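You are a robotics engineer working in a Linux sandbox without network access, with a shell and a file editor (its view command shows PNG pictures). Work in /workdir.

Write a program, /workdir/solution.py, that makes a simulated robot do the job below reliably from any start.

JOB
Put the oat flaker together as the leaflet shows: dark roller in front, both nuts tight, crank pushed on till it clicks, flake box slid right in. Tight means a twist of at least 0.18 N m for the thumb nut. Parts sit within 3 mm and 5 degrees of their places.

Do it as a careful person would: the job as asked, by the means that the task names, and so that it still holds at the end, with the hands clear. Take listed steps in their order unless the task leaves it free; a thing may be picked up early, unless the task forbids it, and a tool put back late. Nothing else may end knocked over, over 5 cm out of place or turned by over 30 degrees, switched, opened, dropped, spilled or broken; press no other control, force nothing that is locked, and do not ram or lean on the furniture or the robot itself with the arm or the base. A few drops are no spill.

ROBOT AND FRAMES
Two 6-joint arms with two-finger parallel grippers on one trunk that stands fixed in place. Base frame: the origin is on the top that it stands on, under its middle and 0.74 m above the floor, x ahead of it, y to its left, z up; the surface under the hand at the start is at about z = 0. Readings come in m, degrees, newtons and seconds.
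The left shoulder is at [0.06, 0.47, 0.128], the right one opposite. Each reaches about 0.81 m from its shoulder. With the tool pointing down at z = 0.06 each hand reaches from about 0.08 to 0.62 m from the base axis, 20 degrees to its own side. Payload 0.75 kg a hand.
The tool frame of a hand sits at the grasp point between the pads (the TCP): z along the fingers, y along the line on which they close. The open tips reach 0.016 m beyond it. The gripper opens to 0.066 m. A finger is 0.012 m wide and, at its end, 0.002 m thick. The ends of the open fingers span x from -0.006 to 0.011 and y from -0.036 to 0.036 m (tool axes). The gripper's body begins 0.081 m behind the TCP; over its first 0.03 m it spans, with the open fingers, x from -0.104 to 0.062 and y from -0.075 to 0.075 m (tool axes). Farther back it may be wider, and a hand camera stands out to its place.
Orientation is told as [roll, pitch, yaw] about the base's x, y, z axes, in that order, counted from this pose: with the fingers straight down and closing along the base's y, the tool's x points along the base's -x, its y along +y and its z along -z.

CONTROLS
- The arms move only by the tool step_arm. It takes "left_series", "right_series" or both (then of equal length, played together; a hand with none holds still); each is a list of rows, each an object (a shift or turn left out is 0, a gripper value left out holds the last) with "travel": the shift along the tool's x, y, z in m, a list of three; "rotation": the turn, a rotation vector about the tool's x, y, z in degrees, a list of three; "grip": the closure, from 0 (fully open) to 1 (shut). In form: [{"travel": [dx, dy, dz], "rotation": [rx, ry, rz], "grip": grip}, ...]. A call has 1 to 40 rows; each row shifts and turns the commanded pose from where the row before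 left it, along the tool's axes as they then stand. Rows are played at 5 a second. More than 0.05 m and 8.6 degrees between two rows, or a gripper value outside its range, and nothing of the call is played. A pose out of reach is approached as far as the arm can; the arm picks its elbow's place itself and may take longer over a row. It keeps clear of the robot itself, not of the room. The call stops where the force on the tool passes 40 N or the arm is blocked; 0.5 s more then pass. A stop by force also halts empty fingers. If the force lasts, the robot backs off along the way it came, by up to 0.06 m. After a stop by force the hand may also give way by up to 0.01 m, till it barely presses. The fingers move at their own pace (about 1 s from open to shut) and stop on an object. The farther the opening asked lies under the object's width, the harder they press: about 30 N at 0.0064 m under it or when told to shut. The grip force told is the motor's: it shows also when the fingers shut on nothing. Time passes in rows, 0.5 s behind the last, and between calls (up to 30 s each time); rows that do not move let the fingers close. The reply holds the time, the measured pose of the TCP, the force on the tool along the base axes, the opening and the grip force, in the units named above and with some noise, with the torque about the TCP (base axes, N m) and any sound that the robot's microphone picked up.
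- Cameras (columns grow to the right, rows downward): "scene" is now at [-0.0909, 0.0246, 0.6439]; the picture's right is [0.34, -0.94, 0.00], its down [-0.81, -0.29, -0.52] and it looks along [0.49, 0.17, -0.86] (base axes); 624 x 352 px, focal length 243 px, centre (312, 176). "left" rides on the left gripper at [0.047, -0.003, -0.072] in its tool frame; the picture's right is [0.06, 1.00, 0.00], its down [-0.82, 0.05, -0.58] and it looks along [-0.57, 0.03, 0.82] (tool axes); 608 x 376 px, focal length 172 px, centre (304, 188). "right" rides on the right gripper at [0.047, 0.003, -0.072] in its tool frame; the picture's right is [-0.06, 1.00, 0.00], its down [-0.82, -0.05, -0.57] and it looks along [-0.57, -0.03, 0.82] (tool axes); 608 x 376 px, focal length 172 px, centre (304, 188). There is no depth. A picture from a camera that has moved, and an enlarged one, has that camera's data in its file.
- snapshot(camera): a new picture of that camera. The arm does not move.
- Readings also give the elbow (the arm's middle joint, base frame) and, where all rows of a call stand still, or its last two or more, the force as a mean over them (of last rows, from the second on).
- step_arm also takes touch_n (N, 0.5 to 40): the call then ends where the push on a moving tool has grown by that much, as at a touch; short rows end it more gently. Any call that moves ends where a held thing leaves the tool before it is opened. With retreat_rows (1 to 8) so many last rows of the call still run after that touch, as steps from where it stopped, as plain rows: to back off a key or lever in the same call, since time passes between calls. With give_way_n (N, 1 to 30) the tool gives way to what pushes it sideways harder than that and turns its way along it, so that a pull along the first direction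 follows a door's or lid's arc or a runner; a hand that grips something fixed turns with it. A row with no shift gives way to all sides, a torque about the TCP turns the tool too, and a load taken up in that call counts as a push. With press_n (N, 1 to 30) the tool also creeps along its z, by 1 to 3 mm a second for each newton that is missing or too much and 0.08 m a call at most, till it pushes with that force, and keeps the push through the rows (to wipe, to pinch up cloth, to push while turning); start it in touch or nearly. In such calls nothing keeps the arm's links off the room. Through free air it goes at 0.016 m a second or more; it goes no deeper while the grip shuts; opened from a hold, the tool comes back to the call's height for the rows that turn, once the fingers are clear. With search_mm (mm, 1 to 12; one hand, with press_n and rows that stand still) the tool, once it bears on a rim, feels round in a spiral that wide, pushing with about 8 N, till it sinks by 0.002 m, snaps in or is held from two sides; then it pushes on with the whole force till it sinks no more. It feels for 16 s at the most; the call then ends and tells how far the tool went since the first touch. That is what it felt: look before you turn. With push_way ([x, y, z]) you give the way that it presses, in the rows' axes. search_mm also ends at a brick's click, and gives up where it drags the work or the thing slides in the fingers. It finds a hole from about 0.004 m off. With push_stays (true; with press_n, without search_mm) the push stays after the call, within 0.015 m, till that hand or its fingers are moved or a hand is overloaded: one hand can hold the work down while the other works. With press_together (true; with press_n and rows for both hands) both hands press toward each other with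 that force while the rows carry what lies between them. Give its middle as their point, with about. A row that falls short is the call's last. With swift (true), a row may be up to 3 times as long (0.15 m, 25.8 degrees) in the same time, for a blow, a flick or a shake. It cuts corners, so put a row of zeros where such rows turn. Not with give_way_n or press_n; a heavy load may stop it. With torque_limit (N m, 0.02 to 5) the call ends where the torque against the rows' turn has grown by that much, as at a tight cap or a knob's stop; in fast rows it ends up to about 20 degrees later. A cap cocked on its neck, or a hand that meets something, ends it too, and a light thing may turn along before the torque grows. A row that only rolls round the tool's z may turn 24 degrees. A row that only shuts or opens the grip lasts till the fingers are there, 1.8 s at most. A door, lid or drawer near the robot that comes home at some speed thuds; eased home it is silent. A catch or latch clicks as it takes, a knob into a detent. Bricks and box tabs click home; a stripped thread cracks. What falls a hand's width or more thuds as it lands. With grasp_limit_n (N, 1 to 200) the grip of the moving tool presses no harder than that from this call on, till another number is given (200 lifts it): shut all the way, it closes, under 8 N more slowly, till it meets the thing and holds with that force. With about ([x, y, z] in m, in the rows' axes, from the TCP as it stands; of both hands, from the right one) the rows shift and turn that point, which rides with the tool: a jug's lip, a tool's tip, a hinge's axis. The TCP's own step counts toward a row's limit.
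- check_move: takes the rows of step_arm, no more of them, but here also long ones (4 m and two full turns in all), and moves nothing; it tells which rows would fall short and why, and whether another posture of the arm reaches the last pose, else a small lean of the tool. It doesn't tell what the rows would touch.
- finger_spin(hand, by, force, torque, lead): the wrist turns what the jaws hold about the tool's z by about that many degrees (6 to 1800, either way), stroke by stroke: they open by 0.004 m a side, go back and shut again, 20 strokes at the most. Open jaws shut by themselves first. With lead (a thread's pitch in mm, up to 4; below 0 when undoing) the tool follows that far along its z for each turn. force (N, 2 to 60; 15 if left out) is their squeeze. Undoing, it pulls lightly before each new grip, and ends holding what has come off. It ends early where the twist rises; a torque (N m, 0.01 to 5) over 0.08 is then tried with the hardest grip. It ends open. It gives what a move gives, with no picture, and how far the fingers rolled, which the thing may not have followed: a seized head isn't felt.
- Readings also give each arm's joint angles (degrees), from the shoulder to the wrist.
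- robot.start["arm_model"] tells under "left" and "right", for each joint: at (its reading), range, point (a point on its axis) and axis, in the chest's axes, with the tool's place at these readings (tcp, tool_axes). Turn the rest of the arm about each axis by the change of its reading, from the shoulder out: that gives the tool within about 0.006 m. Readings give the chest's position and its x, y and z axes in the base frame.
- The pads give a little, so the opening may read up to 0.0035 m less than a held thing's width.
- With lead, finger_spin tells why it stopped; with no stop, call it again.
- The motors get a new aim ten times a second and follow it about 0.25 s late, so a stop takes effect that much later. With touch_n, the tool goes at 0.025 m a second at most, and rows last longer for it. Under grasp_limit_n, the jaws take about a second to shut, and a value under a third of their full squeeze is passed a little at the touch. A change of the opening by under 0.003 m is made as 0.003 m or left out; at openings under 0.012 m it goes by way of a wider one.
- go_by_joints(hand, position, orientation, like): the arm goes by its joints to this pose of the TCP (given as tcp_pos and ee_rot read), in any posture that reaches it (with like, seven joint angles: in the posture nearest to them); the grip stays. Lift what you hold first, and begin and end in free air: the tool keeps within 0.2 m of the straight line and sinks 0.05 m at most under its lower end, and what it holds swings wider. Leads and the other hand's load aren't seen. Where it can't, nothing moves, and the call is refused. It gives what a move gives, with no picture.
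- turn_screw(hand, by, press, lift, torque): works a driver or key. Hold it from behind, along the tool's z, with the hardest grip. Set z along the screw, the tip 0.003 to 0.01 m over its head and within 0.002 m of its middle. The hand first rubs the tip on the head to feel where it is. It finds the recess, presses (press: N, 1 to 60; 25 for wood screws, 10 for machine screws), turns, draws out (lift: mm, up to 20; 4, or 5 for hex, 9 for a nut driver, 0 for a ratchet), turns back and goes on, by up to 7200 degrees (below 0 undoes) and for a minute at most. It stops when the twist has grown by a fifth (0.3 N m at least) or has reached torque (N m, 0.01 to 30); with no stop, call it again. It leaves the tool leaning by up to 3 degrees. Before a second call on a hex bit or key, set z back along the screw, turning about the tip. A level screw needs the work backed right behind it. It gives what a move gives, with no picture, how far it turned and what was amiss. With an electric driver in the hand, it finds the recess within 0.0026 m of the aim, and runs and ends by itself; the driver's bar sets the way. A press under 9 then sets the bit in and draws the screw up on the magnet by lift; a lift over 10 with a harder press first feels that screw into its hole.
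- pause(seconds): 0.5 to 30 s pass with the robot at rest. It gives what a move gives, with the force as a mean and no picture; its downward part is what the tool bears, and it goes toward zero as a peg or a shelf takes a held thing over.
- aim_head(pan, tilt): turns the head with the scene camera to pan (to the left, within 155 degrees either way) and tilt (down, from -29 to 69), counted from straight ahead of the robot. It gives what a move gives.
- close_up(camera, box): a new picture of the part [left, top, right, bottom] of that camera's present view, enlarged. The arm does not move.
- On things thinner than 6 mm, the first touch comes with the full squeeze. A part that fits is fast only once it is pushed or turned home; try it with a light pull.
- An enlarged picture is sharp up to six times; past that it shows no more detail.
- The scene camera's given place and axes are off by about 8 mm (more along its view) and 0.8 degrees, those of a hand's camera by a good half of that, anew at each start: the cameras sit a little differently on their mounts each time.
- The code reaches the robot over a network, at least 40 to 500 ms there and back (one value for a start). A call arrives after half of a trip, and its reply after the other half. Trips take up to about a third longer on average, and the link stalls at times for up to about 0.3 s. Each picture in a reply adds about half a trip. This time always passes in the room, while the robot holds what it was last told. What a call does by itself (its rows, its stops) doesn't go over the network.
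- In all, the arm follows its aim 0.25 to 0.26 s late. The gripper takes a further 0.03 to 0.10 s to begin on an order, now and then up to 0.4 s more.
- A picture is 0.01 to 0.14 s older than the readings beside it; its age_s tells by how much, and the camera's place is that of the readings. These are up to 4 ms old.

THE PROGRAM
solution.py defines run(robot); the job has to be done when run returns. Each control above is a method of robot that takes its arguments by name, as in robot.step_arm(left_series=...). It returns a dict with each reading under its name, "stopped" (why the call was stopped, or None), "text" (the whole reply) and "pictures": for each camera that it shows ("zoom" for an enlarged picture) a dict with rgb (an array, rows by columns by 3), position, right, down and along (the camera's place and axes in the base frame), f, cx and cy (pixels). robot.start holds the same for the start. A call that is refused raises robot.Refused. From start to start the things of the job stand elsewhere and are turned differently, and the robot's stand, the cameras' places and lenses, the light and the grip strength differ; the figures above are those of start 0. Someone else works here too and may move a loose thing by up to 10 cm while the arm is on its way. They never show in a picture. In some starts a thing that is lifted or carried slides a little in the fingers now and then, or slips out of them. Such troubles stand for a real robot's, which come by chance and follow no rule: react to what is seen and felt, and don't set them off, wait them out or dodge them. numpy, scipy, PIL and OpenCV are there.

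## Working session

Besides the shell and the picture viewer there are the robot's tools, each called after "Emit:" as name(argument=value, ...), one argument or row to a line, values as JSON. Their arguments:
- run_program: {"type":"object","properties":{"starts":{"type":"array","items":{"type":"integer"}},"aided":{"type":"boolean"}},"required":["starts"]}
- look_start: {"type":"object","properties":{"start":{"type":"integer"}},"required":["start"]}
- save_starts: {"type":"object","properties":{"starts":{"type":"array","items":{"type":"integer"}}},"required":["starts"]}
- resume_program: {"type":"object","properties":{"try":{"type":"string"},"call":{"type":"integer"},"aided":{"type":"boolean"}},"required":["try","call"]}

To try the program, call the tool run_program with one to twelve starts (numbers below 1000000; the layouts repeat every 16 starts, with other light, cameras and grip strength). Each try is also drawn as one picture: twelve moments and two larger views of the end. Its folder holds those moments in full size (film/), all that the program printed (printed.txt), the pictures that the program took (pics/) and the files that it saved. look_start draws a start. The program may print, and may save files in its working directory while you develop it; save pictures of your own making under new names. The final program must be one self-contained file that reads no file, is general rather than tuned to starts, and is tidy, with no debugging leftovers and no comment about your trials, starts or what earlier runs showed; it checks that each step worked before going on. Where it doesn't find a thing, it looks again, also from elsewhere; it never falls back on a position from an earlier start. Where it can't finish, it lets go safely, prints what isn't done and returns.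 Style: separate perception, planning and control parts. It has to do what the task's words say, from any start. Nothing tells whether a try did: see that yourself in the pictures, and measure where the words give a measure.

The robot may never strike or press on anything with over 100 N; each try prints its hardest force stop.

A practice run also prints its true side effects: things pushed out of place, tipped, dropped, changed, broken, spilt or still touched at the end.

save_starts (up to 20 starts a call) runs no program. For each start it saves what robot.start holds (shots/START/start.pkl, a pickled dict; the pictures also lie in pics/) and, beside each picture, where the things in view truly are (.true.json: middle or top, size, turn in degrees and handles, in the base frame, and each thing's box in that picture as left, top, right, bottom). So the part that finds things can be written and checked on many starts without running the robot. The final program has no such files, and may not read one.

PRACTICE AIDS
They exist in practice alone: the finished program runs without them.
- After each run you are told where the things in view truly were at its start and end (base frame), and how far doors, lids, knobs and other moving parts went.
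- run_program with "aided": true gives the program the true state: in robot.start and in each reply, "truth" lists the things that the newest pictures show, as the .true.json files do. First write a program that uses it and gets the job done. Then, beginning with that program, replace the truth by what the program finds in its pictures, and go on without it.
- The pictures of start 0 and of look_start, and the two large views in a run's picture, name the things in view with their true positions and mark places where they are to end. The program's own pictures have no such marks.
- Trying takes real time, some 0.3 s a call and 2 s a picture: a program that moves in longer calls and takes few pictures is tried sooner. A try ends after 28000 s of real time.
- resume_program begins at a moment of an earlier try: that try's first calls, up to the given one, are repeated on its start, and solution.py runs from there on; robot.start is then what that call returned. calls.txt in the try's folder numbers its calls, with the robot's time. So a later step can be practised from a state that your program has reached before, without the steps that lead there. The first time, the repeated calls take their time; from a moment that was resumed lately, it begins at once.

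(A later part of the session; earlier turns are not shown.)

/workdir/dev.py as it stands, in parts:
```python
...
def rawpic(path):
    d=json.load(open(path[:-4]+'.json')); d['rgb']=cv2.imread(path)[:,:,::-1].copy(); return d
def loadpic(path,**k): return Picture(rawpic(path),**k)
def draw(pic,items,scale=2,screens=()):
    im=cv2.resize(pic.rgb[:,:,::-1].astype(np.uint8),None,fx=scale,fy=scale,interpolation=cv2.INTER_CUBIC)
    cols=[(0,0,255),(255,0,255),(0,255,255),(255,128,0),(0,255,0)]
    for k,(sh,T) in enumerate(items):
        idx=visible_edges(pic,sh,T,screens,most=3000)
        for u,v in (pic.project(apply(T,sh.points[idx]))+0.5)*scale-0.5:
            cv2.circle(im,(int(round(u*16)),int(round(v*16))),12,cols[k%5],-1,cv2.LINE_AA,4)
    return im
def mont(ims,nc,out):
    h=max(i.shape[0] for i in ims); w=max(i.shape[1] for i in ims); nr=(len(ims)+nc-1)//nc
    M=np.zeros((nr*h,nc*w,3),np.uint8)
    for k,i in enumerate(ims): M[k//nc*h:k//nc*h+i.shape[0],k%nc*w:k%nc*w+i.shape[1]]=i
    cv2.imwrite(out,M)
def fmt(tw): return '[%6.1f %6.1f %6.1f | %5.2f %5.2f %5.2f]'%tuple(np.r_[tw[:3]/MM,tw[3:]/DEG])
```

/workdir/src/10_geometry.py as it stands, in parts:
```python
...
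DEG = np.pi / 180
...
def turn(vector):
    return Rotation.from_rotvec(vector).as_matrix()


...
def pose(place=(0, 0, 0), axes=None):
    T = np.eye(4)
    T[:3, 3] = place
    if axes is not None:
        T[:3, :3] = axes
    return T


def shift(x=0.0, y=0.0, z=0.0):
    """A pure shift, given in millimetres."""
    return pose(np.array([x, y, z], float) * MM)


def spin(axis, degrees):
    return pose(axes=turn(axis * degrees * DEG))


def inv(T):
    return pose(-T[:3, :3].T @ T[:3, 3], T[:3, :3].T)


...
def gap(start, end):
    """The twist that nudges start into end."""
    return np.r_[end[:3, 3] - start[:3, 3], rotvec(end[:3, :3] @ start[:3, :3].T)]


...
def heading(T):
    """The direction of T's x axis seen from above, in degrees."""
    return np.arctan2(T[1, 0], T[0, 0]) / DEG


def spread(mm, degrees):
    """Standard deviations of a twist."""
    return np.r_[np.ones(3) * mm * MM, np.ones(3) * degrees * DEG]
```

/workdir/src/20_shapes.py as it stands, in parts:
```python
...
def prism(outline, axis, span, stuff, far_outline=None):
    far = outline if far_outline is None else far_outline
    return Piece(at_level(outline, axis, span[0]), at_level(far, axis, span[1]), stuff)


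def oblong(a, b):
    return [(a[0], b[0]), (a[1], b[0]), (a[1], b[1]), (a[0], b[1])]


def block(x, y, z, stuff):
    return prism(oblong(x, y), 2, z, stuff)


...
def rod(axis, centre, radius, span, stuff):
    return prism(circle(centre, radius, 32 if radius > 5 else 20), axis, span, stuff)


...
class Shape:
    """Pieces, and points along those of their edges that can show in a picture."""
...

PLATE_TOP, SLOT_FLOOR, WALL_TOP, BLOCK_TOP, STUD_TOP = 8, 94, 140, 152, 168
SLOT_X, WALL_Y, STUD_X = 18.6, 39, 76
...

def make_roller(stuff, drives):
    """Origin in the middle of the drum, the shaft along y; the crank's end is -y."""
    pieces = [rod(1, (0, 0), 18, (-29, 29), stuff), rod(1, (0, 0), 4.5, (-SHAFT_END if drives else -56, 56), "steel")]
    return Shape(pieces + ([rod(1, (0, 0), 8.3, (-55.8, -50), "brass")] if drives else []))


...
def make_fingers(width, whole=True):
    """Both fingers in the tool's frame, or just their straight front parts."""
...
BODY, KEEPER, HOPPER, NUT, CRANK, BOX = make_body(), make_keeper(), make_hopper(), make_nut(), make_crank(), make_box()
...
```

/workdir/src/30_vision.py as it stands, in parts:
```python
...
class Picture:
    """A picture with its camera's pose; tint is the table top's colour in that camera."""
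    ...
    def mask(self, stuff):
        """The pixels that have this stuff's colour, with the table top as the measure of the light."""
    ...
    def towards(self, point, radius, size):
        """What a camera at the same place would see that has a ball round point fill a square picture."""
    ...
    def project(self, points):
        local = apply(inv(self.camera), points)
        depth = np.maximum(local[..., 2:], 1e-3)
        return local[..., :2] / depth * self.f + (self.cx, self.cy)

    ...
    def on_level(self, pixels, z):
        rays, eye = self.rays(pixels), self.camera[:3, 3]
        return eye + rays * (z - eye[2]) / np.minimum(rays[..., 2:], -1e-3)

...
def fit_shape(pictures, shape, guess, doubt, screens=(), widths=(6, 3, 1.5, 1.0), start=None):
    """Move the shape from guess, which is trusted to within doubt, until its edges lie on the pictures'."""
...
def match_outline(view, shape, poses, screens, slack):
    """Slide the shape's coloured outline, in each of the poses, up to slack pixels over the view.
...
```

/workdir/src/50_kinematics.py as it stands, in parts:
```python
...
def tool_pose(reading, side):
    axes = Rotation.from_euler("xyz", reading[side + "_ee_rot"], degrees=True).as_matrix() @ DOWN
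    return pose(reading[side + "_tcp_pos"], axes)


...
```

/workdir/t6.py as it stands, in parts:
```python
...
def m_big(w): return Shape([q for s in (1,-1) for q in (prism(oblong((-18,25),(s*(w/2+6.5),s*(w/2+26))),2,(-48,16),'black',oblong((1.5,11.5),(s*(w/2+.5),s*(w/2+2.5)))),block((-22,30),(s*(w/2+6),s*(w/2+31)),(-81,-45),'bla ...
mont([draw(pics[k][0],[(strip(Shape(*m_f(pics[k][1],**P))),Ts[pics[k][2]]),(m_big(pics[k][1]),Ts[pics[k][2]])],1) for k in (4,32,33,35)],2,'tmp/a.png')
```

Emit:
run_program(
  starts=[4,5,6,7,8,9,10,11,12,13,14,15],
)

```text
start 4: the program ran to its end; ended at 7 s after 14 calls; force stops 0; side effects: none; picture: runs/008_start4/film.png
truly, at the start (base frame, m): dark drive roller middle [0.196, 0.213, 0.026], turned 149.0 degrees; pale roller middle [0.266, 0.181, 0.026], turned 149.0 degrees; bearing keeper middle [0.436, 0.141, 0.024], turned 146.0 degrees; bearing keeper middle [0.441, 0.252, 0.024], turned -124.0 degrees; hopper middle [0.483, -0.176, 0.028], turned 34.0 degrees; flake box middle [0.245, 0.432, 0.022], turned 158.0 degrees; thumb nut middle [0.221, -0.276, 0.007], turned -100.0 degrees; thumb nut middle [0.327, -0.26, 0.007], turned 83.0 degrees; crank middle [0.272, -0.161, 0.01], turned -22.0 degrees; roller rest middle [0.232, 0.201, 0.006], turned -121.0 degrees
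truly, at the end (base frame, m): dark drive roller middle [0.196, 0.213, 0.026], turned 149.0 degrees; pale roller middle [0.266, 0.181, 0.026], turned 149.0 degrees; bearing keeper middle [0.436, 0.141, 0.024], turned 146.0 degrees; bearing keeper middle [0.441, 0.252, 0.024], turned -124.0 degrees; hopper middle [0.483, -0.176, 0.028], turned 34.0 degrees; flake box middle [0.245, 0.432, 0.022], turned 158.0 degrees; thumb nut middle [0.221, -0.276, 0.007], turned -100.0 degrees; thumb nut middle [0.327, -0.26, 0.007], turned 83.0 degrees; crank middle [0.272, -0.161, 0.01], turned -22.0 degrees; roller rest middle [0.232, 0.201, 0.006], turned -121.0 degrees; lid middle [0.67, -0.53, 0.167], turned -90.0 degrees

start 5: the program ran to its end; ended at 8 s after 14 calls; force stops 0; side effects: none; picture: runs/008_start5/film.png
truly, at the start (base frame, m): dark drive roller middle [0.121, 0.246, 0.026], turned -180.0 degrees; pale roller middle [0.197, 0.255, 0.026], turned -180.0 degrees; bearing keeper middle [0.488, 0.135, 0.024], turned -11.0 degrees; bearing keeper middle [0.378, 0.361, 0.024], turned 119.0 degrees; hopper middle [0.526, -0.071, 0.028], turned -28.0 degrees; flake box middle [0.318, 0.47, 0.022], turned 73.0 degrees; thumb nut middle [0.201, -0.105, 0.007], turned 31.0 degrees; thumb nut middle [0.361, -0.091, 0.007], turned -132.0 degrees; crank middle [0.117, 0.025, 0.01], turned 23.0 degrees; roller rest middle [0.158, 0.255, 0.006], turned -90.0 degrees; lid middle [0.67, -0.43, 0.167], turned -90.0 degrees
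truly, at the end (base frame, m): dark drive roller middle [0.121, 0.246, 0.026], turned -180.0 degrees; pale roller middle [0.197, 0.255, 0.026], turned -180.0 degrees; bearing keeper middle [0.488, 0.135, 0.024], turned -11.0 degrees; bearing keeper middle [0.378, 0.361, 0.024], turned 119.0 degrees; hopper middle [0.526, -0.071, 0.028], turned -28.0 degrees; flake box middle [0.318, 0.47, 0.022], turned 73.0 degrees; thumb nut middle [0.201, -0.105, 0.007], turned 31.0 degrees; thumb nut middle [0.361, -0.091, 0.007], turned -132.0 degrees; crank middle [0.117, 0.025, 0.01], turned 23.0 degrees; roller rest middle [0.158, 0.255, 0.006], turned -90.0 degrees; lid middle [0.67, -0.43, 0.167], turned -90.0 degrees; leaflet middle [0.649, 0.36, 0.133], turned -90.0 degrees

start 6: the program ran to its end; ended at 10 s after 14 calls; force stops 0; side effects: none; picture: runs/008_start6/film.png
truly, at the start (base frame, m): dark drive roller middle [0.381, 0.199, 0.026], turned -152.0 degrees; pale roller middle [0.444, 0.243, 0.026], turned -152.0 degrees; bearing keeper middle [0.196, 0.161, 0.024], turned 101.0 degrees; bearing keeper middle [0.558, 0.122, 0.024], turned 33.0 degrees; hopper middle [0.553, -0.073, 0.028], turned 130.0 degrees; flake box middle [0.305, 0.494, 0.022], turned 180.0 degrees; thumb nut middle [0.318, -0.208, 0.007], turned -104.0 degrees; thumb nut middle [0.27, -0.201, 0.007], turned -110.0 degrees; crank middle [0.147, -0.007, 0.01], turned 8.0 degrees; roller rest middle [0.409, 0.224, 0.006], turned -62.0 degrees
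truly, at the end (base frame, m): dark drive roller middle [0.381, 0.199, 0.026], turned -152.0 degrees; pale roller middle [0.444, 0.243, 0.026], turned -152.0 degrees; bearing keeper middle [0.196, 0.161, 0.024], turned 101.0 degrees; bearing keeper middle [0.558, 0.122, 0.024], turned 33.0 degrees; hopper middle [0.553, -0.073, 0.028], turned 130.0 degrees; flake box middle [0.305, 0.494, 0.022], turned 180.0 degrees; thumb nut middle [0.318, -0.208, 0.007], turned -104.0 degrees; thumb nut middle [0.27, -0.201, 0.007], turned -110.0 degrees; crank middle [0.147, -0.007, 0.01], turned 8.0 degrees; roller rest middle [0.409, 0.224, 0.006], turned -62.0 degrees; leaflet middle [0.61, 0.422, 0.133], turned -88.0 degrees

start 7: the program ran to its end; ended at 10 s after 14 calls; force stops 0; side effects: none; picture: runs/008_start7/film.png
truly, at the start (base frame, m): dark drive roller middle [0.159, 0.179, 0.026], turned -162.0 degrees; pale roller middle [0.229, 0.211, 0.026], turned -162.0 degrees; bearing keeper middle [0.418, 0.19, 0.024], turned 87.0 degrees; bearing keeper middle [0.484, 0.236, 0.024], turned -99.0 degrees; hopper middle [0.546, -0.223, 0.028], turned 49.0 degrees; flake box middle [0.284, 0.449, 0.022], turned 154.0 degrees; thumb nut middle [0.234, -0.221, 0.007], turned -82.0 degrees; thumb nut middle [0.317, -0.236, 0.007], turned 120.0 degrees; crank middle [0.351, -0.131, 0.01], turned 21.0 degrees; roller rest middle [0.191, 0.199, 0.006], turned -72.0 degrees
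truly, at the end (base frame, m): dark drive roller middle [0.159, 0.179, 0.026], turned -162.0 degrees; pale roller middle [0.229, 0.211, 0.026], turned -162.0 degrees; bearing keeper middle [0.418, 0.19, 0.024], turned 87.0 degrees; bearing keeper middle [0.484, 0.236, 0.024], turned -99.0 degrees; hopper middle [0.546, -0.223, 0.028], turned 49.0 degrees; flake box middle [0.284, 0.449, 0.022], turned 154.0 degrees; thumb nut middle [0.234, -0.221, 0.007], turned -82.0 degrees; thumb nut middle [0.317, -0.236, 0.007], turned 120.0 degrees; crank middle [0.351, -0.131, 0.01], turned 21.0 degrees; roller rest middle [0.191, 0.199, 0.006], turned -72.0 degrees

start 8: the program ran to its end; ended at 7 s after 14 calls; force stops 0; side effects: none; picture: runs/008_start8/film.png
truly, at the start (base frame, m): dark drive roller middle [0.178, 0.282, 0.026], turned 173.0 degrees; pale roller middle [0.254, 0.281, 0.026], turned 173.0 degrees; bearing keeper middle [0.401, 0.173, 0.024], turned -179.0 degrees; bearing keeper middle [0.53, 0.025, 0.024], turned -119.0 degrees; hopper middle [0.48, -0.133, 0.028], turned -13.0 degrees; flake box middle [0.266, 0.456, 0.022], turned 121.0 degrees; thumb nut middle [0.231, -0.195, 0.007], turned -105.0 degrees; thumb nut middle [0.156, -0.234, 0.007], turned -45.0 degrees; crank middle [0.16, -0.089, 0.01], turned 27.0 degrees; roller rest middle [0.215, 0.286, 0.006], turned -97.0 degrees
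truly, at the end (base frame, m): dark drive roller middle [0.178, 0.282, 0.026], turned 173.0 degrees; pale roller middle [0.254, 0.281, 0.026], turned 173.0 degrees; bearing keeper middle [0.401, 0.173, 0.024], turned -179.0 degrees; bearing keeper middle [0.53, 0.025, 0.024], turned -119.0 degrees; hopper middle [0.48, -0.133, 0.028], turned -13.0 degrees; flake box middle [0.266, 0.456, 0.022], turned 121.0 degrees; thumb nut middle [0.231, -0.195, 0.007], turned -105.0 degrees; thumb nut middle [0.156, -0.234, 0.007], turned -45.0 degrees; crank middle [0.16, -0.089, 0.01], turned 27.0 degrees; roller rest middle [0.215, 0.286, 0.006], turned -97.0 degrees; leaflet middle [0.57, 0.427, 0.133], turned -94.0 degrees; lid middle [0.67, -0.48, 0.167], turned -90.0 degrees

start 9: the program ran to its end; ended at 7 s after 14 calls; force stops 0; side effects: none; picture: runs/008_start9/film.png
truly, at the start (base frame, m): dark drive roller middle [0.216, 0.128, 0.026], turned -171.0 degrees; pale roller middle [0.289, 0.149, 0.026], turned -171.0 degrees; bearing keeper middle [0.296, -0.139, 0.024], turned 73.0 degrees; bearing keeper middle [0.383, 0.165, 0.024], turned 144.0 degrees; hopper middle [0.451, -0.207, 0.028], turned 84.0 degrees; flake box middle [0.335, 0.316, 0.022], turned 14.0 degrees; thumb nut middle [0.225, -0.212, 0.007], turned -105.0 degrees; thumb nut middle [0.286, -0.198, 0.007], turned -107.0 degrees; crank middle [0.092, -0.227, 0.01], turned 27.0 degrees; lid middle [0.62, -0.58, 0.167], turned -90.0 degrees; leaflet middle [0.535, 0.15, 0.133], turned -91.0 degrees; glass storage jar middle [0.62, -0.58, 0.082], turned -90.0 degrees
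truly, at the end (base frame, m): dark drive roller middle [0.216, 0.128, 0.026], turned -171.0 degrees; pale roller middle [0.289, 0.149, 0.026], turned -171.0 degrees; bearing keeper middle [0.296, -0.139, 0.024], turned 73.0 degrees; bearing keeper middle [0.383, 0.165, 0.024], turned 144.0 degrees; hopper middle [0.451, -0.207, 0.028], turned 84.0 degrees; flake box middle [0.335, 0.316, 0.022], turned 14.0 degrees; thumb nut middle [0.225, -0.212, 0.007], turned -105.0 degrees; thumb nut middle [0.286, -0.198, 0.007], turned -107.0 degrees; crank middle [0.092, -0.227, 0.01], turned 27.0 degrees; roller rest middle [0.25, 0.142, 0.006], turned -81.0 degrees; lid middle [0.62, -0.58, 0.167], turned -90.0 degrees; leaflet middle [0.535, 0.15, 0.133], turned -91.0 degrees; glass storage jar middle [0.62, -0.58, 0.082], turned -90.0 degrees

start 10: the program ran to its end; ended at 11 s after 14 calls; force stops 0; side effects: none; picture: runs/008_start10/film.png
truly, at the start (base frame, m): dark drive roller middle [0.292, 0.155, 0.026], turned -157.0 degrees; pale roller middle [0.358, 0.193, 0.026], turned -157.0 degrees; bearing keeper middle [0.407, -0.143, 0.024], turned 49.0 degrees; bearing keeper middle [0.492, 0.123, 0.024], turned -10.0 degrees; hopper middle [0.216, -0.387, 0.028], turned -174.0 degrees; flake box middle [0.252, 0.354, 0.022], turned -126.0 degrees; thumb nut middle [0.375, -0.388, 0.007], turned -60.0 degrees; thumb nut middle [0.343, -0.302, 0.007], turned -81.0 degrees; crank middle [0.147, -0.125, 0.01], turned 36.0 degrees; roller rest middle [0.322, 0.177, 0.006], turned -67.0 degrees
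truly, at the end (base frame, m): dark drive roller middle [0.292, 0.155, 0.026], turned -157.0 degrees; pale roller middle [0.358, 0.193, 0.026], turned -157.0 degrees; bearing keeper middle [0.407, -0.143, 0.024], turned 49.0 degrees; bearing keeper middle [0.492, 0.123, 0.024], turned -10.0 degrees; hopper middle [0.216, -0.387, 0.028], turned -174.0 degrees; flake box middle [0.252, 0.354, 0.022], turned -126.0 degrees; thumb nut middle [0.375, -0.388, 0.007], turned -60.0 degrees; thumb nut middle [0.343, -0.302, 0.007], turned -81.0 degrees; crank middle [0.147, -0.125, 0.01], turned 36.0 degrees; roller rest middle [0.322, 0.177, 0.006], turned -67.0 degrees

start 11: the program ran to its end; ended at 7 s after 14 calls; force stops 0; side effects: none; picture: runs/008_start11/film.png
truly, at the start (base frame, m): dark drive roller middle [0.127, 0.146, 0.026], turned -176.0 degrees; pale roller middle [0.202, 0.16, 0.026], turned -176.0 degrees; bearing keeper middle [0.499, 0.081, 0.024], turned -155.0 degrees; bearing keeper middle [0.407, 0.127, 0.024], turned 68.0 degrees; hopper middle [0.452, -0.218, 0.028], turned 21.0 degrees; flake box middle [0.375, 0.337, 0.022], turned 76.0 degrees; thumb nut middle [0.34, -0.212, 0.007], turned -100.0 degrees; thumb nut middle [0.23, -0.302, 0.007], turned 69.0 degrees; crank middle [0.205, -0.205, 0.01], turned -16.0 degrees; roller rest middle [0.162, 0.157, 0.006], turned -86.0 degrees; leaflet middle [0.65, 0.23, 0.133], turned -90.0 degrees
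truly, at the end (base frame, m): dark drive roller middle [0.127, 0.146, 0.026], turned -176.0 degrees; pale roller middle [0.202, 0.16, 0.026], turned -176.0 degrees; bearing keeper middle [0.499, 0.081, 0.024], turned -155.0 degrees; bearing keeper middle [0.407, 0.127, 0.024], turned 68.0 degrees; hopper middle [0.452, -0.218, 0.028], turned 21.0 degrees; flake box middle [0.375, 0.337, 0.022], turned 76.0 degrees; thumb nut middle [0.34, -0.212, 0.007], turned -100.0 degrees; thumb nut middle [0.23, -0.302, 0.007], turned 69.0 degrees; crank middle [0.205, -0.205, 0.01], turned -16.0 degrees; roller rest middle [0.162, 0.157, 0.006], turned -86.0 degrees; lid middle [0.67, -0.53, 0.167], turned -90.0 degrees

start 12: the program ran to its end; ended at 7 s after 14 calls; force stops 0; side effects: none; picture: runs/008_start12/film.png
truly, at the start (base frame, m): dark drive roller middle [0.153, 0.258, 0.026], turned 154.0 degrees; pale roller middle [0.225, 0.232, 0.026], turned 154.0 degrees; bearing keeper middle [0.368, 0.197, 0.024], turned 44.0 degrees; bearing keeper middle [0.492, 0.063, 0.024], turned 50.0 degrees; hopper middle [0.517, -0.07, 0.028], turned 54.0 degrees; flake box middle [0.357, 0.358, 0.022], turned 175.0 degrees; thumb nut middle [0.302, -0.122, 0.007], turned -67.0 degrees; thumb nut middle [0.388, -0.233, 0.007], turned -177.0 degrees; crank middle [0.148, -0.077, 0.01], turned -21.0 degrees; roller rest middle [0.189, 0.25, 0.006], turned -116.0 degrees; leaflet middle [0.62, 0.37, 0.133], turned -87.0 degrees
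truly, at the end (base frame, m): dark drive roller middle [0.153, 0.258, 0.026], turned 154.0 degrees; pale roller middle [0.225, 0.232, 0.026], turned 154.0 degrees; bearing keeper middle [0.368, 0.197, 0.024], turned 44.0 degrees; bearing keeper middle [0.492, 0.063, 0.024], turned 50.0 degrees; hopper middle [0.517, -0.07, 0.028], turned 54.0 degrees; flake box middle [0.357, 0.358, 0.022], turned 175.0 degrees; thumb nut middle [0.302, -0.122, 0.007], turned -67.0 degrees; thumb nut middle [0.388, -0.233, 0.007], turned -177.0 degrees; crank middle [0.148, -0.077, 0.01], turned -21.0 degrees; roller rest middle [0.189, 0.25, 0.006], turned -116.0 degrees; leaflet middle [0.62, 0.37, 0.133], turned -87.0 degrees; lid middle [0.67, -0.48, 0.167], turned -90.0 degrees

start 13: the program ran to its end; ended at 10 s after 14 calls; force stops 0; side effects: none; picture: runs/008_start13/film.png
truly, at the start (base frame, m): dark drive roller middle [0.248, 0.208, 0.026], turned -171.0 degrees; pale roller middle [0.322, 0.228, 0.026], turned -171.0 degrees; bearing keeper middle [0.561, 0.097, 0.024], turned -98.0 degrees; bearing keeper middle [0.474, 0.4, 0.024], turned -31.0 degrees; hopper middle [0.538, -0.08, 0.028], turned 142.0 degrees; flake box middle [0.329, 0.412, 0.022], turned -123.0 degrees; thumb nut middle [0.202, -0.192, 0.007], turned -73.0 degrees; thumb nut middle [0.423, -0.232, 0.007], turned -55.0 degrees; crank middle [0.331, -0.142, 0.01], turned 0.0 degrees; roller rest middle [0.283, 0.222, 0.006], turned -81.0 degrees
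truly, at the end (base frame, m): dark drive roller middle [0.248, 0.208, 0.026], turned -171.0 degrees; pale roller middle [0.322, 0.228, 0.026], turned -171.0 degrees; bearing keeper middle [0.561, 0.097, 0.024], turned -98.0 degrees; bearing keeper middle [0.474, 0.4, 0.024], turned -31.0 degrees; hopper middle [0.538, -0.08, 0.028], turned 142.0 degrees; flake box middle [0.329, 0.412, 0.022], turned -123.0 degrees; thumb nut middle [0.202, -0.192, 0.007], turned -73.0 degrees; thumb nut middle [0.423, -0.232, 0.007], turned -55.0 degrees; crank middle [0.331, -0.142, 0.01], turned 0.0 degrees; roller rest middle [0.283, 0.222, 0.006], turned -81.0 degrees; leaflet middle [0.645, 0.36, 0.133], turned -90.0 degrees

start 14: the program ran to its end; ended at 9 s after 14 calls; force stops 0; side effects: none; picture: runs/008_start14/film.png
truly, at the start (base frame, m): dark drive roller middle [0.218, 0.188, 0.026], turned -167.0 degrees; pale roller middle [0.29, 0.214, 0.026], turned -167.0 degrees; bearing keeper middle [0.296, 0.314, 0.024], turned 115.0 degrees; bearing keeper middle [0.339, 0.414, 0.024], turned -88.0 degrees; hopper middle [0.493, -0.189, 0.028], turned 98.0 degrees; flake box middle [0.422, 0.319, 0.022], turned 176.0 degrees; thumb nut middle [0.257, -0.242, 0.007], turned -99.0 degrees; thumb nut middle [0.25, -0.176, 0.007], turned 93.0 degrees; crank middle [0.142, -0.059, 0.01], turned -27.0 degrees; roller rest middle [0.252, 0.205, 0.006], turned -77.0 degrees; leaflet middle [0.618, 0.323, 0.133], turned -104.0 degrees
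truly, at the end (base frame, m): dark drive roller middle [0.218, 0.188, 0.026], turned -167.0 degrees; pale roller middle [0.29, 0.214, 0.026], turned -167.0 degrees; bearing keeper middle [0.296, 0.314, 0.024], turned 115.0 degrees; bearing keeper middle [0.339, 0.414, 0.024], turned -88.0 degrees; hopper middle [0.493, -0.189, 0.028], turned 98.0 degrees; flake box middle [0.422, 0.319, 0.022], turned 176.0 degrees; thumb nut middle [0.257, -0.242, 0.007], turned -99.0 degrees; thumb nut middle [0.25, -0.176, 0.007], turned 93.0 degrees; crank middle [0.142, -0.059, 0.01], turned -27.0 degrees; roller rest middle [0.252, 0.205, 0.006], turned -77.0 degrees; leaflet middle [0.618, 0.323, 0.133], turned -104.0 degrees

start 15: the program ran to its end; ended at 12 s after 14 calls; force stops 0; side effects: none; picture: runs/008_start15/film.png
truly, at the start (base frame, m): dark drive roller middle [0.269, 0.265, 0.026], turned -179.0 degrees; pale roller middle [0.344, 0.275, 0.026], turned -179.0 degrees; bearing keeper middle [0.114, 0.129, 0.024], turned 134.0 degrees; bearing keeper middle [0.442, 0.196, 0.024], turned 15.0 degrees; hopper middle [0.383, -0.102, 0.028], turned -22.0 degrees; flake box middle [0.314, 0.458, 0.022], turned 12.0 degrees; thumb nut middle [0.191, -0.199, 0.007], turned 179.0 degrees; thumb nut middle [0.237, -0.203, 0.007], turned -104.0 degrees; crank middle [0.217, -0.056, 0.01], turned -32.0 degrees; roller rest middle [0.305, 0.274, 0.006], turned -89.0 degrees; leaflet middle [0.593, 0.406, 0.133], turned -93.0 degrees
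truly, at the end (base frame, m): dark drive roller middle [0.269, 0.265, 0.026], turned -179.0 degrees; pale roller middle [0.344, 0.275, 0.026], turned -179.0 degrees; bearing keeper middle [0.114, 0.129, 0.024], turned 134.0 degrees; bearing keeper middle [0.442, 0.196, 0.024], turned 15.0 degrees; hopper middle [0.383, -0.102, 0.028], turned -22.0 degrees; flake box middle [0.314, 0.458, 0.022], turned 12.0 degrees; thumb nut middle [0.191, -0.199, 0.007], turned 179.0 degrees; thumb nut middle [0.237, -0.203, 0.007], turned -104.0 degrees; crank middle [0.217, -0.056, 0.01], turned -32.0 degrees; roller rest middle [0.305, 0.274, 0.006], turned -89.0 degrees; lid middle [0.62, -0.43, 0.167], turned -90.0 degrees; leaflet middle [0.593, 0.406, 0.133], turned -93.0 degrees; glass storage jar middle [0.62, -0.43, 0.082], turned -90.0 degrees
```

```bash
cd /workdir; ls -l --time-style=full-iso runs/008*/log.pkl | awk '{print $7,$9}'; ls runs/008_start4/pics
```

```text
02:14:17.603207001 runs/008_start10/log.pkl
02:14:43.991208114 runs/008_start11/log.pkl
02:14:44.443208134 runs/008_start12/log.pkl
02:14:46.287208211 runs/008_start13/log.pkl
02:14:16.667206962 runs/008_start14/log.pkl
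02:14:47.847208277 runs/008_start15/log.pkl
02:14:15.927206931 runs/008_start4/log.pkl
02:14:15.927206931 runs/008_start5/log.pkl
02:14:32.675207637 runs/008_start6/log.pkl
02:14:32.979207650 runs/008_start7/log.pkl
02:14:31.275207578 runs/008_start8/log.pkl
02:14:30.891207562 runs/008_start9/log.pkl
000_left.json
000_left.png
000_right.json
000_right.png
000_scene.json
000_scene.png
004_left.json
004_left.png
005_right.json
005_right.png
006_scene.json
006_scene.png
007_zoom.json
007_zoom.png
008_zoom.json
008_zoom.png
009_zoom.json
009_zoom.png
010_zoom.json
010_zoom.png
011_zoom.json
011_zoom.png
012_zoom.json
012_zoom.png
013_zoom.json
013_zoom.png
014_zoom.json
014_zoom.png
015_zoom.json
015_zoom.png
```

```bash
cd /workdir && mkdir -p sv && for i in $(seq 0 15); do d=$(ls -d runs/00[78]_start$i); ln -sfn /workdir/$d sv/$i; done; python - <<'E'
from dev import *
ims=[]
for i in range(16):
    im=cv2.imread(f'sv/{i}/pics/006_scene.png')[:290,60:540].copy(); cv2.putText(im,str(i),(3,14),0,0.5,(0,255,255),1); ims.append(im)
mont(ims,4,'tmp/a.png')
E
```

```text
(no output)
```

View /workdir/tmp/a.png

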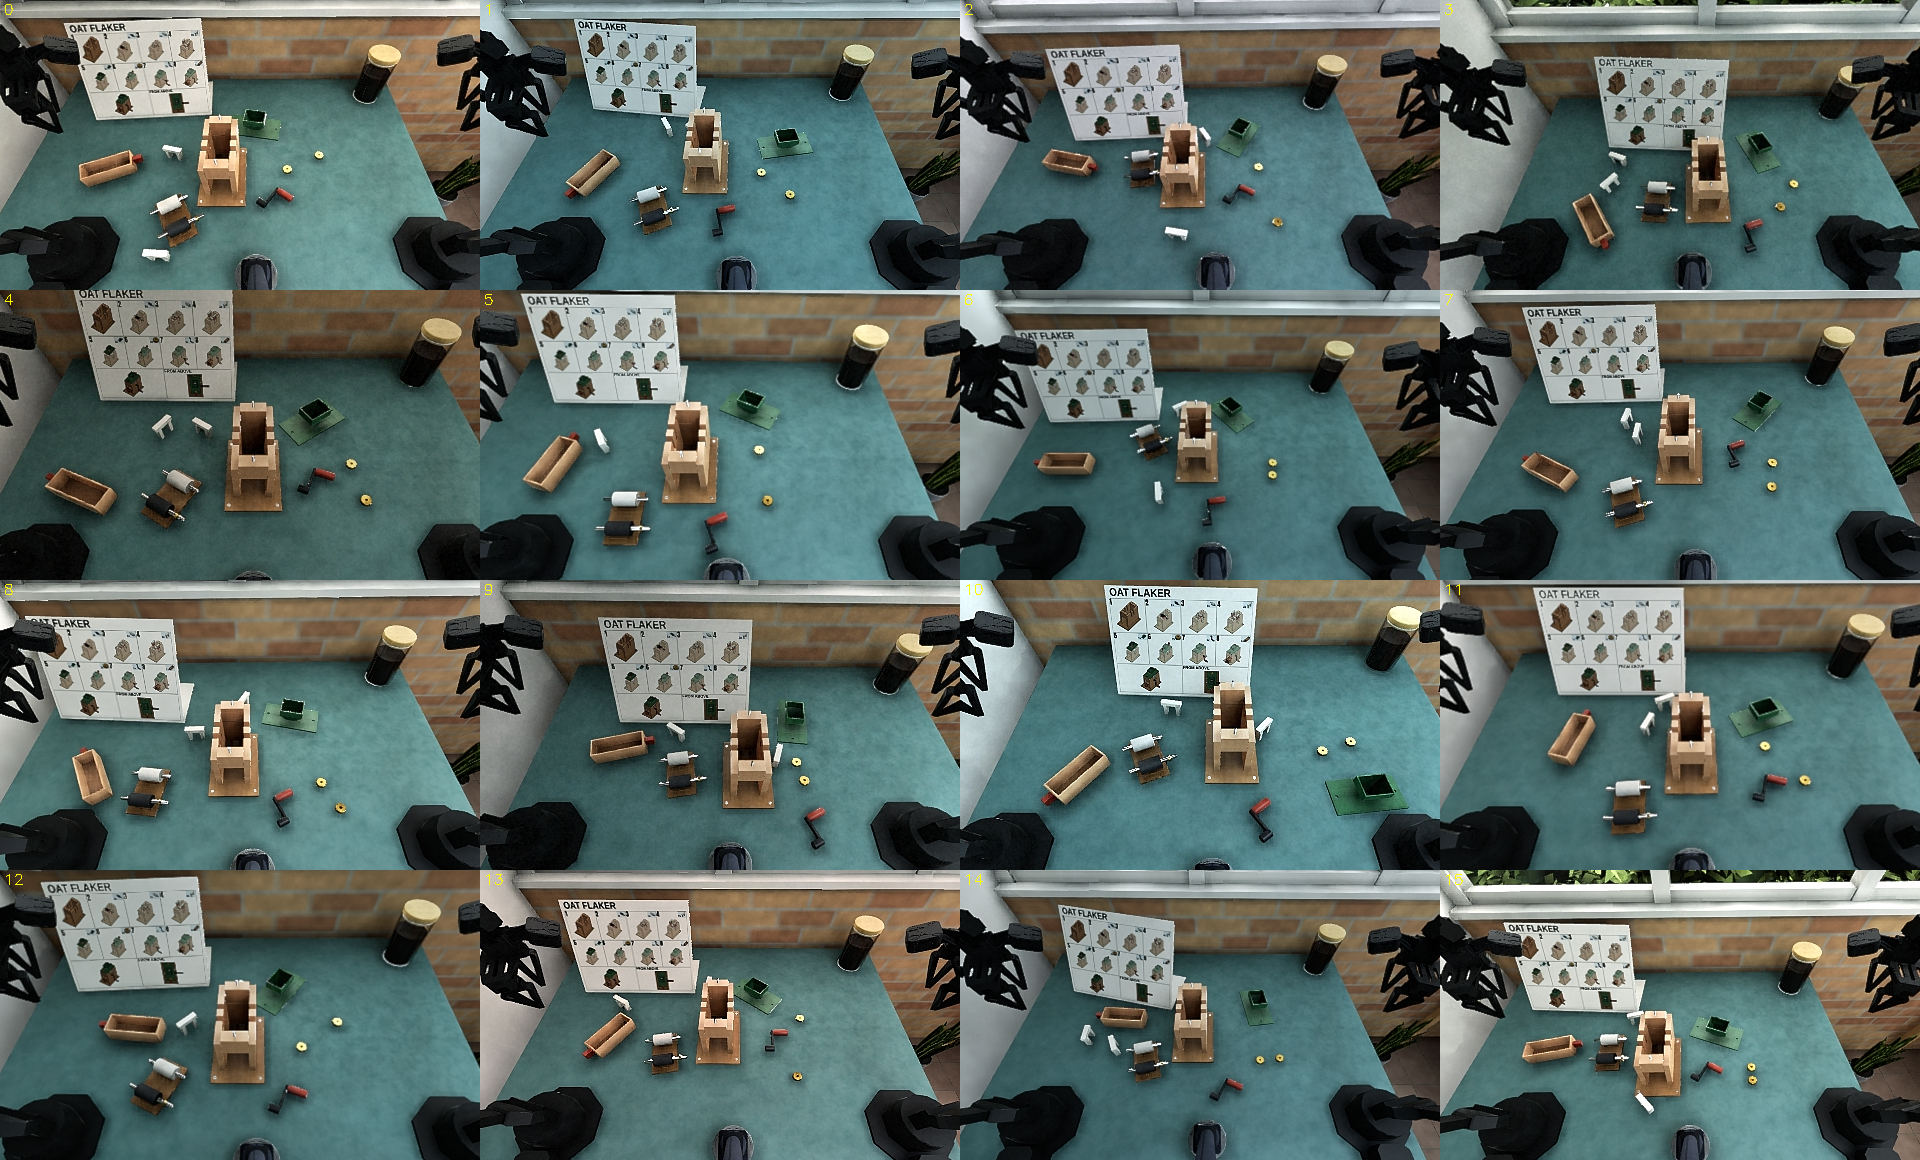

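```bash
cd /workdir && python - <<'E'
import re
s=open('src/20_shapes.py').read()
a=s.index('PLATE_TOP, SLOT_FLOOR'); b=s.index('def make_roller')
s=s[:a]+'''PLATE_TOP, SLOT_FLOOR, WALL_TOP, BLOCK_TOP, STUD_TOP = 6, 93.2, 140, 152, 168
SLOT_X, WALL_Y, STUD_X = 18.5, 39, 76
AXLE_Z, SHAFT_END, LID, NUT_HEIGHT = SLOT_FLOOR + 4.5, 73, 4, 14


def make_body():
    """Origin on the table between the slots; x to the back, the crank's side is -y."""
    pieces = [block((-125, 90), (-70, 70), (0, PLATE_TOP), "wood")]
    for side in ((31, 47), (-47, -31)):
        outlines = [oblong((-90, 90), (PLATE_TOP, SLOT_FLOOR)),
                    [(-13, SLOT_FLOOR), (13, SLOT_FLOOR), (13, WALL_TOP - 6), (10.1, WALL_TOP),
                     (-10.1, WALL_TOP), (-13, WALL_TOP - 6)]]
        for end in (1, -1):
            outlines.append([(24 * end, SLOT_FLOOR), (90 * end, SLOT_FLOOR), (90 * end, WALL_TOP),
                             (26.9 * end, WALL_TOP), (24 * end, WALL_TOP - 6)])
        pieces += [prism(outline, 1, side, "wood") for outline in outlines]
    pieces += [block((-90, -62), (-31, 31), (100, BLOCK_TOP), "wood"),
               block((62, 90), (-31, 31), (PLATE_TOP, BLOCK_TOP), "wood")]
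    pieces += [rod(2, (x, 0), 3, (BLOCK_TOP, STUD_TOP), "steel") for x in (-STUD_X, STUD_X)]
    return Shape(pieces, spacing=2.0)


'''+s[b:]
open('src/20_shapes.py','w').write(s)
E
cat > sv.py <<'E'
from dev import *
def mosaic(i):
    w=rawpic(f'sv/{i}/pics/006_scene.png'); T=[rawpic(f'sv/{i}/pics/{k:03d}_zoom.png') for k in range(7,16)]
    rgb=np.vstack([np.hstack([t['rgb'] for t in T[3*r:3*r+3]]) for r in range(3)])
    d=dict(T[0]); d['rgb']=rgb; W=Picture(w); return W,Picture(d,tint=W.tint)
def truth(i): return json.load(open(glob.glob(f'shots/{i}/pics/*scene*.true.json')[0]))['things']
E
cat > s1.py <<'E'
from sv import *
import time
out={}
for i in range(16):
    W,M=mosaic(i); t=time.time()
    m=W.mask('wood').astype(np.float32); uv=np.stack(np.meshgrid(np.arange(W.width),np.arange(W.height)),2); P=W.on_level(uv,0.08)
    m*=(P[...,0]>0.05)&(P[...,0]<0.55)&(abs(P[...,1])<0.4)
    b=cv2.blur(m,(31,51)); _,_,_,l=cv2.minMaxLoc(b); c=W.on_level(np.array(l),0.07)
    g=pose([c[0],c[1],0]); view=M.towards(c,0.2,120)
    sc,T,px=match_outline(view,BODY,[g@spin(Z,a) for a in range(-30,31,5)],[],20)[0]
    c2=view.on_level(view.project(c)+px,0.07); T=pose(c2-c)@T
    f=fit_shape([M],BODY,T,spread(8,.8)*[3,3,1,1,1,5],widths=(20,12,8,6,4,3,2,1.5,1,1))
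    e=gap(np.eye(4),f.pose); print(i,fmt(e),'%.2f %.2f %.1fs'%(sc,f.support,time.time()-t), 'reach L/R centre %.3f %.3f rear %.3f %.3f'%tuple(np.hypot(e[0]+dx-.06,e[1]-sy) for dx in (0,.076) for sy in (.47,-.47)))
    out[i]=f.pose
pickle.dump(out,open('tmp/bodies.pkl','wb'))
E
python s1.py
```

```text
0 [ 337.2   89.6   -5.0 | -0.45 -0.24 -0.15] 0.83 0.96 0.3s reach L/R centre 0.471 0.625 rear 0.519 0.662
1 [ 377.7   85.0   -6.0 | -0.60 -0.17 -0.70] 0.92 0.96 0.2s reach L/R centre 0.499 0.640 rear 0.551 0.680
2 [ 328.0   94.8   -7.8 | -0.62 -0.56  0.55] 0.90 0.95 0.2s reach L/R centre 0.461 0.625 rear 0.509 0.661
3 [ 278.7  -48.0   -7.2 | -0.24 -0.89  0.75] 0.80 0.92 0.2s reach L/R centre 0.562 0.475 rear 0.596 0.515
4 [ 307.8   -2.7    6.4 | -0.06  0.07  0.08] 0.80 0.94 0.2s reach L/R centre 0.534 0.529 rear 0.573 0.569
5 [ 322.8  113.1    5.4 |  0.42 -0.43  0.04] 0.86 0.96 0.3s reach L/R centre 0.443 0.640 rear 0.492 0.674
6 [ 362.1   49.7   22.7 |  0.17 -0.71 -0.06] 0.90 0.97 0.2s reach L/R centre 0.518 0.601 rear 0.565 0.643
7 [ 373.3   38.3    3.6 | -0.94 -0.20 -0.60] 0.83 0.96 0.2s reach L/R centre 0.533 0.597 rear 0.581 0.640
8 [ 303.3   52.4    9.1 | -0.42  0.26  0.62] 0.84 0.95 0.2s reach L/R centre 0.483 0.576 rear 0.526 0.612
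9 [ 272.4  -42.9    1.9 |  0.76 -0.30  0.46] 0.82 0.95 0.2s reach L/R centre 0.555 0.477 rear 0.588 0.515
10 [ 365.4  -52.2  -14.6 | -0.15  0.80 -0.10] 0.76 0.96 0.3s reach L/R centre 0.605 0.517 rear 0.647 0.566
11 [ 320.7    2.8    3.6 | -0.10 -0.14  0.35] 0.82 0.93 0.3s reach L/R centre 0.535 0.540 rear 0.576 0.580
12 [ 334.1   36.9  -11.4 | -0.70 -0.69 -0.55] 0.76 0.96 0.2s reach L/R centre 0.513 0.576 rear 0.557 0.616
13 [ 373.9   44.0   -0.0 | -0.18 -0.59 -0.47] 0.81 0.96 0.2s reach L/R centre 0.529 0.602 rear 0.577 0.645
14 [ 376.6   65.5   -0.7 |  0.39 -0.63  0.29] 0.85 0.94 0.2s reach L/R centre 0.514 0.622 rear 0.564 0.664
15 [ 259.0  107.5   -2.5 | -0.30  0.35  0.72] 0.85 0.93 0.2s reach L/R centre 0.414 0.611 rear 0.455 0.640
```

```bash
cd /workdir && python - <<'E'
from dev import *
log=pickle.load(open('runs/006_start9/log.pkl','rb'))
ims=[]
for e in log:
    if 'left_tcp_pos' in e[2]: last=e[2]
    if e[0]=='close_up' and e[1]['camera']=='scene' and len(ims)<3:
        p=Picture(e[2]['pictures']['zoom']); T=tool_pose(last,'right')
        p.rgb=255*(p.rgb/255)**0.5
        sh=Shape([block((-104,62),(-75,75),(-111,-81),'black')],spacing=3)
        ims.append(draw(p,[(sh,T),(make_fingers(.066),T)],1))
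for f in ('sv/3/pics/007_zoom.png','sv/3/pics/009_zoom.png','sv/3/pics/014_zoom.png'):
    im=cv2.imread(f); ims.append((255*(im/255)**.5).astype(np.uint8))
mont(ims,3,'tmp/a.png')
E
```

```text
(no output)
```

View /workdir/tmp/a.png

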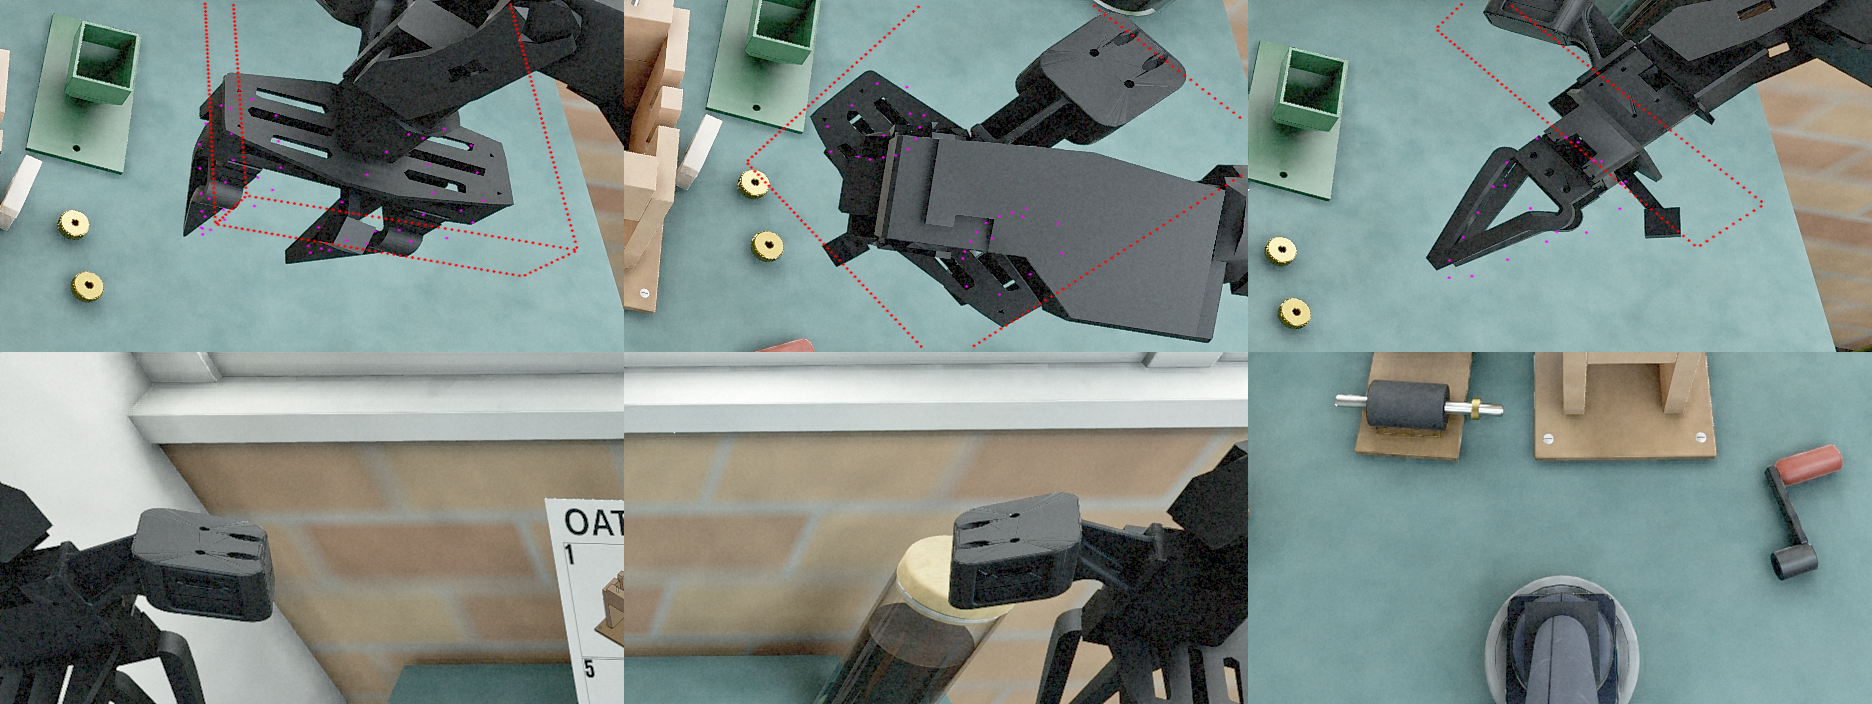

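```bash
cd /workdir && python - <<'E'
from dev import *
ims=[]
M=Shape([rod(2,(0,0),52,(0,25),'black'),rod(2,(0,0),30,(25,300),'black')],spacing=4)
for f in ('sv/3/pics/004_left.png','sv/9/pics/005_right.png','runs/006_start9/pics/073_right.png','runs/006_start9/pics/071_right.png','runs/006_start9/pics/103_left.png','runs/006_start9/pics/105_left.png'):
    p=loadpic(f); p.rgb=255*(p.rgb/255)**0.6
    ims.append(draw(p,[(M,np.eye(4))],1))
mont(ims,3,'tmp/a.png')
E
```

```text
(no output)
```

View /workdir/tmp/a.png

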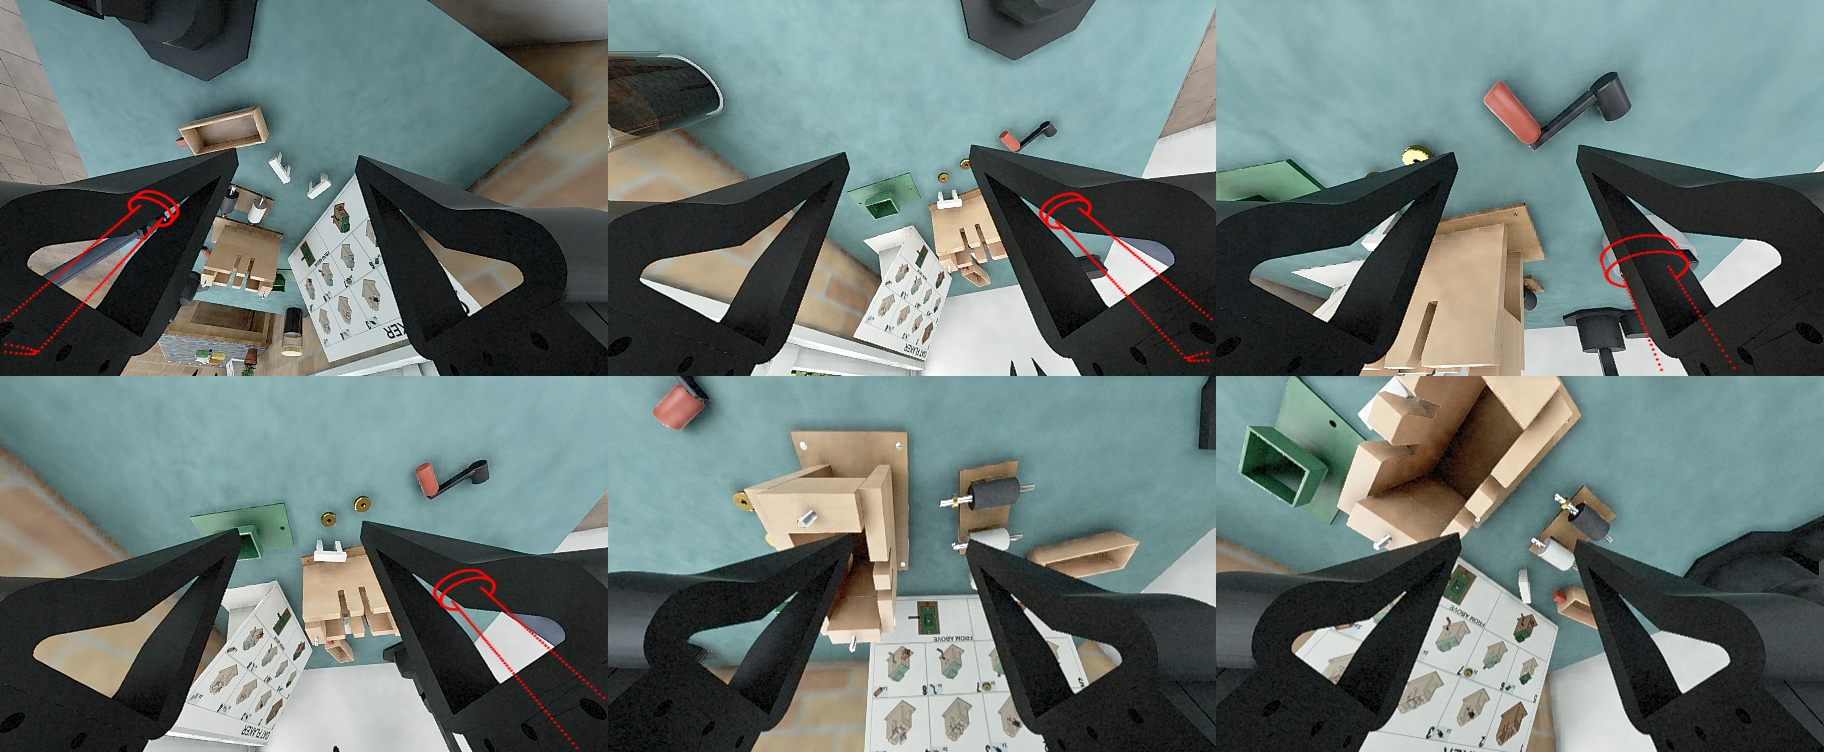

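```bash
cd /workdir && cat > s2.py <<'E'
from sv import *
from dimfit import dimfit
B=pickle.load(open('tmp/bodies.pkl','rb'))
def flat(T): return pose([T[0,3],T[1,3],0],turn(Z*heading(T)*DEG))
def m_leaf(W=210,H=265,L=70,z0=1): return [prism([(0,z0),(L,H),(L+3,H-1),(3,z0)],1,(-W,W),'white')],[]
views=[]
for i in range(16):
    W,M=mosaic(i); C=flat(B[i])@inv(B[i]); M.camera=C@M.camera; W.camera=C@W.camera
    t=[a for a in truth(i) if a['name']=='leaflet']
    if not t: continue
    t=t[0]; g=pose([*t['centre'][:2],0])@spin(Z,t['yaw']+90)@shift(-96.5)
    best=max(((L,fit_shape([M],Shape(*m_leaf(L=L),spacing=4),g,spread(8,1)*[1,1,.1,.1,.1,1],[(BODY,flat(B[i]),0)],widths=(20,12,8,4,2,1))) for L in range(40,180,10)),key=lambda a:a[1].support)
    print(i,best[0],'%.2f'%best[1].support,fmt(gap(g,best[1].pose))); views.append((M,best))
mont([cv2.resize(draw(M,[(Shape(*m_leaf(L=b[0]),spacing=4),b[1].pose)],1)[:600,:1200],None,fx=.5,fy=.5,interpolation=cv2.INTER_AREA) for M,b in views[:6]],3,'tmp/a.png')
E
python s2.py
```

```text
0 160 0.88 [  10.2  -11.3    0.1 |  0.05 -0.02  0.13]
1 150 0.91 [  12.3  -17.9   -0.2 |  0.23 -0.03  0.10]
2 140 0.88 [  17.3   -3.3    0.0 | -0.02  0.01  0.33]
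3 150 0.88 [   6.1    3.7    0.2 |  0.02 -0.03  1.01]
9 150 0.88 [   1.1    7.0    0.3 |  0.10 -0.01  1.07]
11 150 0.96 [  -0.5    4.8    1.6 |  0.15  0.01  0.23]
12 150 0.91 [  17.8  -16.1    1.6 |  0.17  0.01  0.01]
14 150 0.86 [   6.3   17.1    0.3 |  0.13 -0.07  0.67]
15 140 0.87 [  -3.8   11.0   -0.2 | -0.02  0.02  0.23]
```

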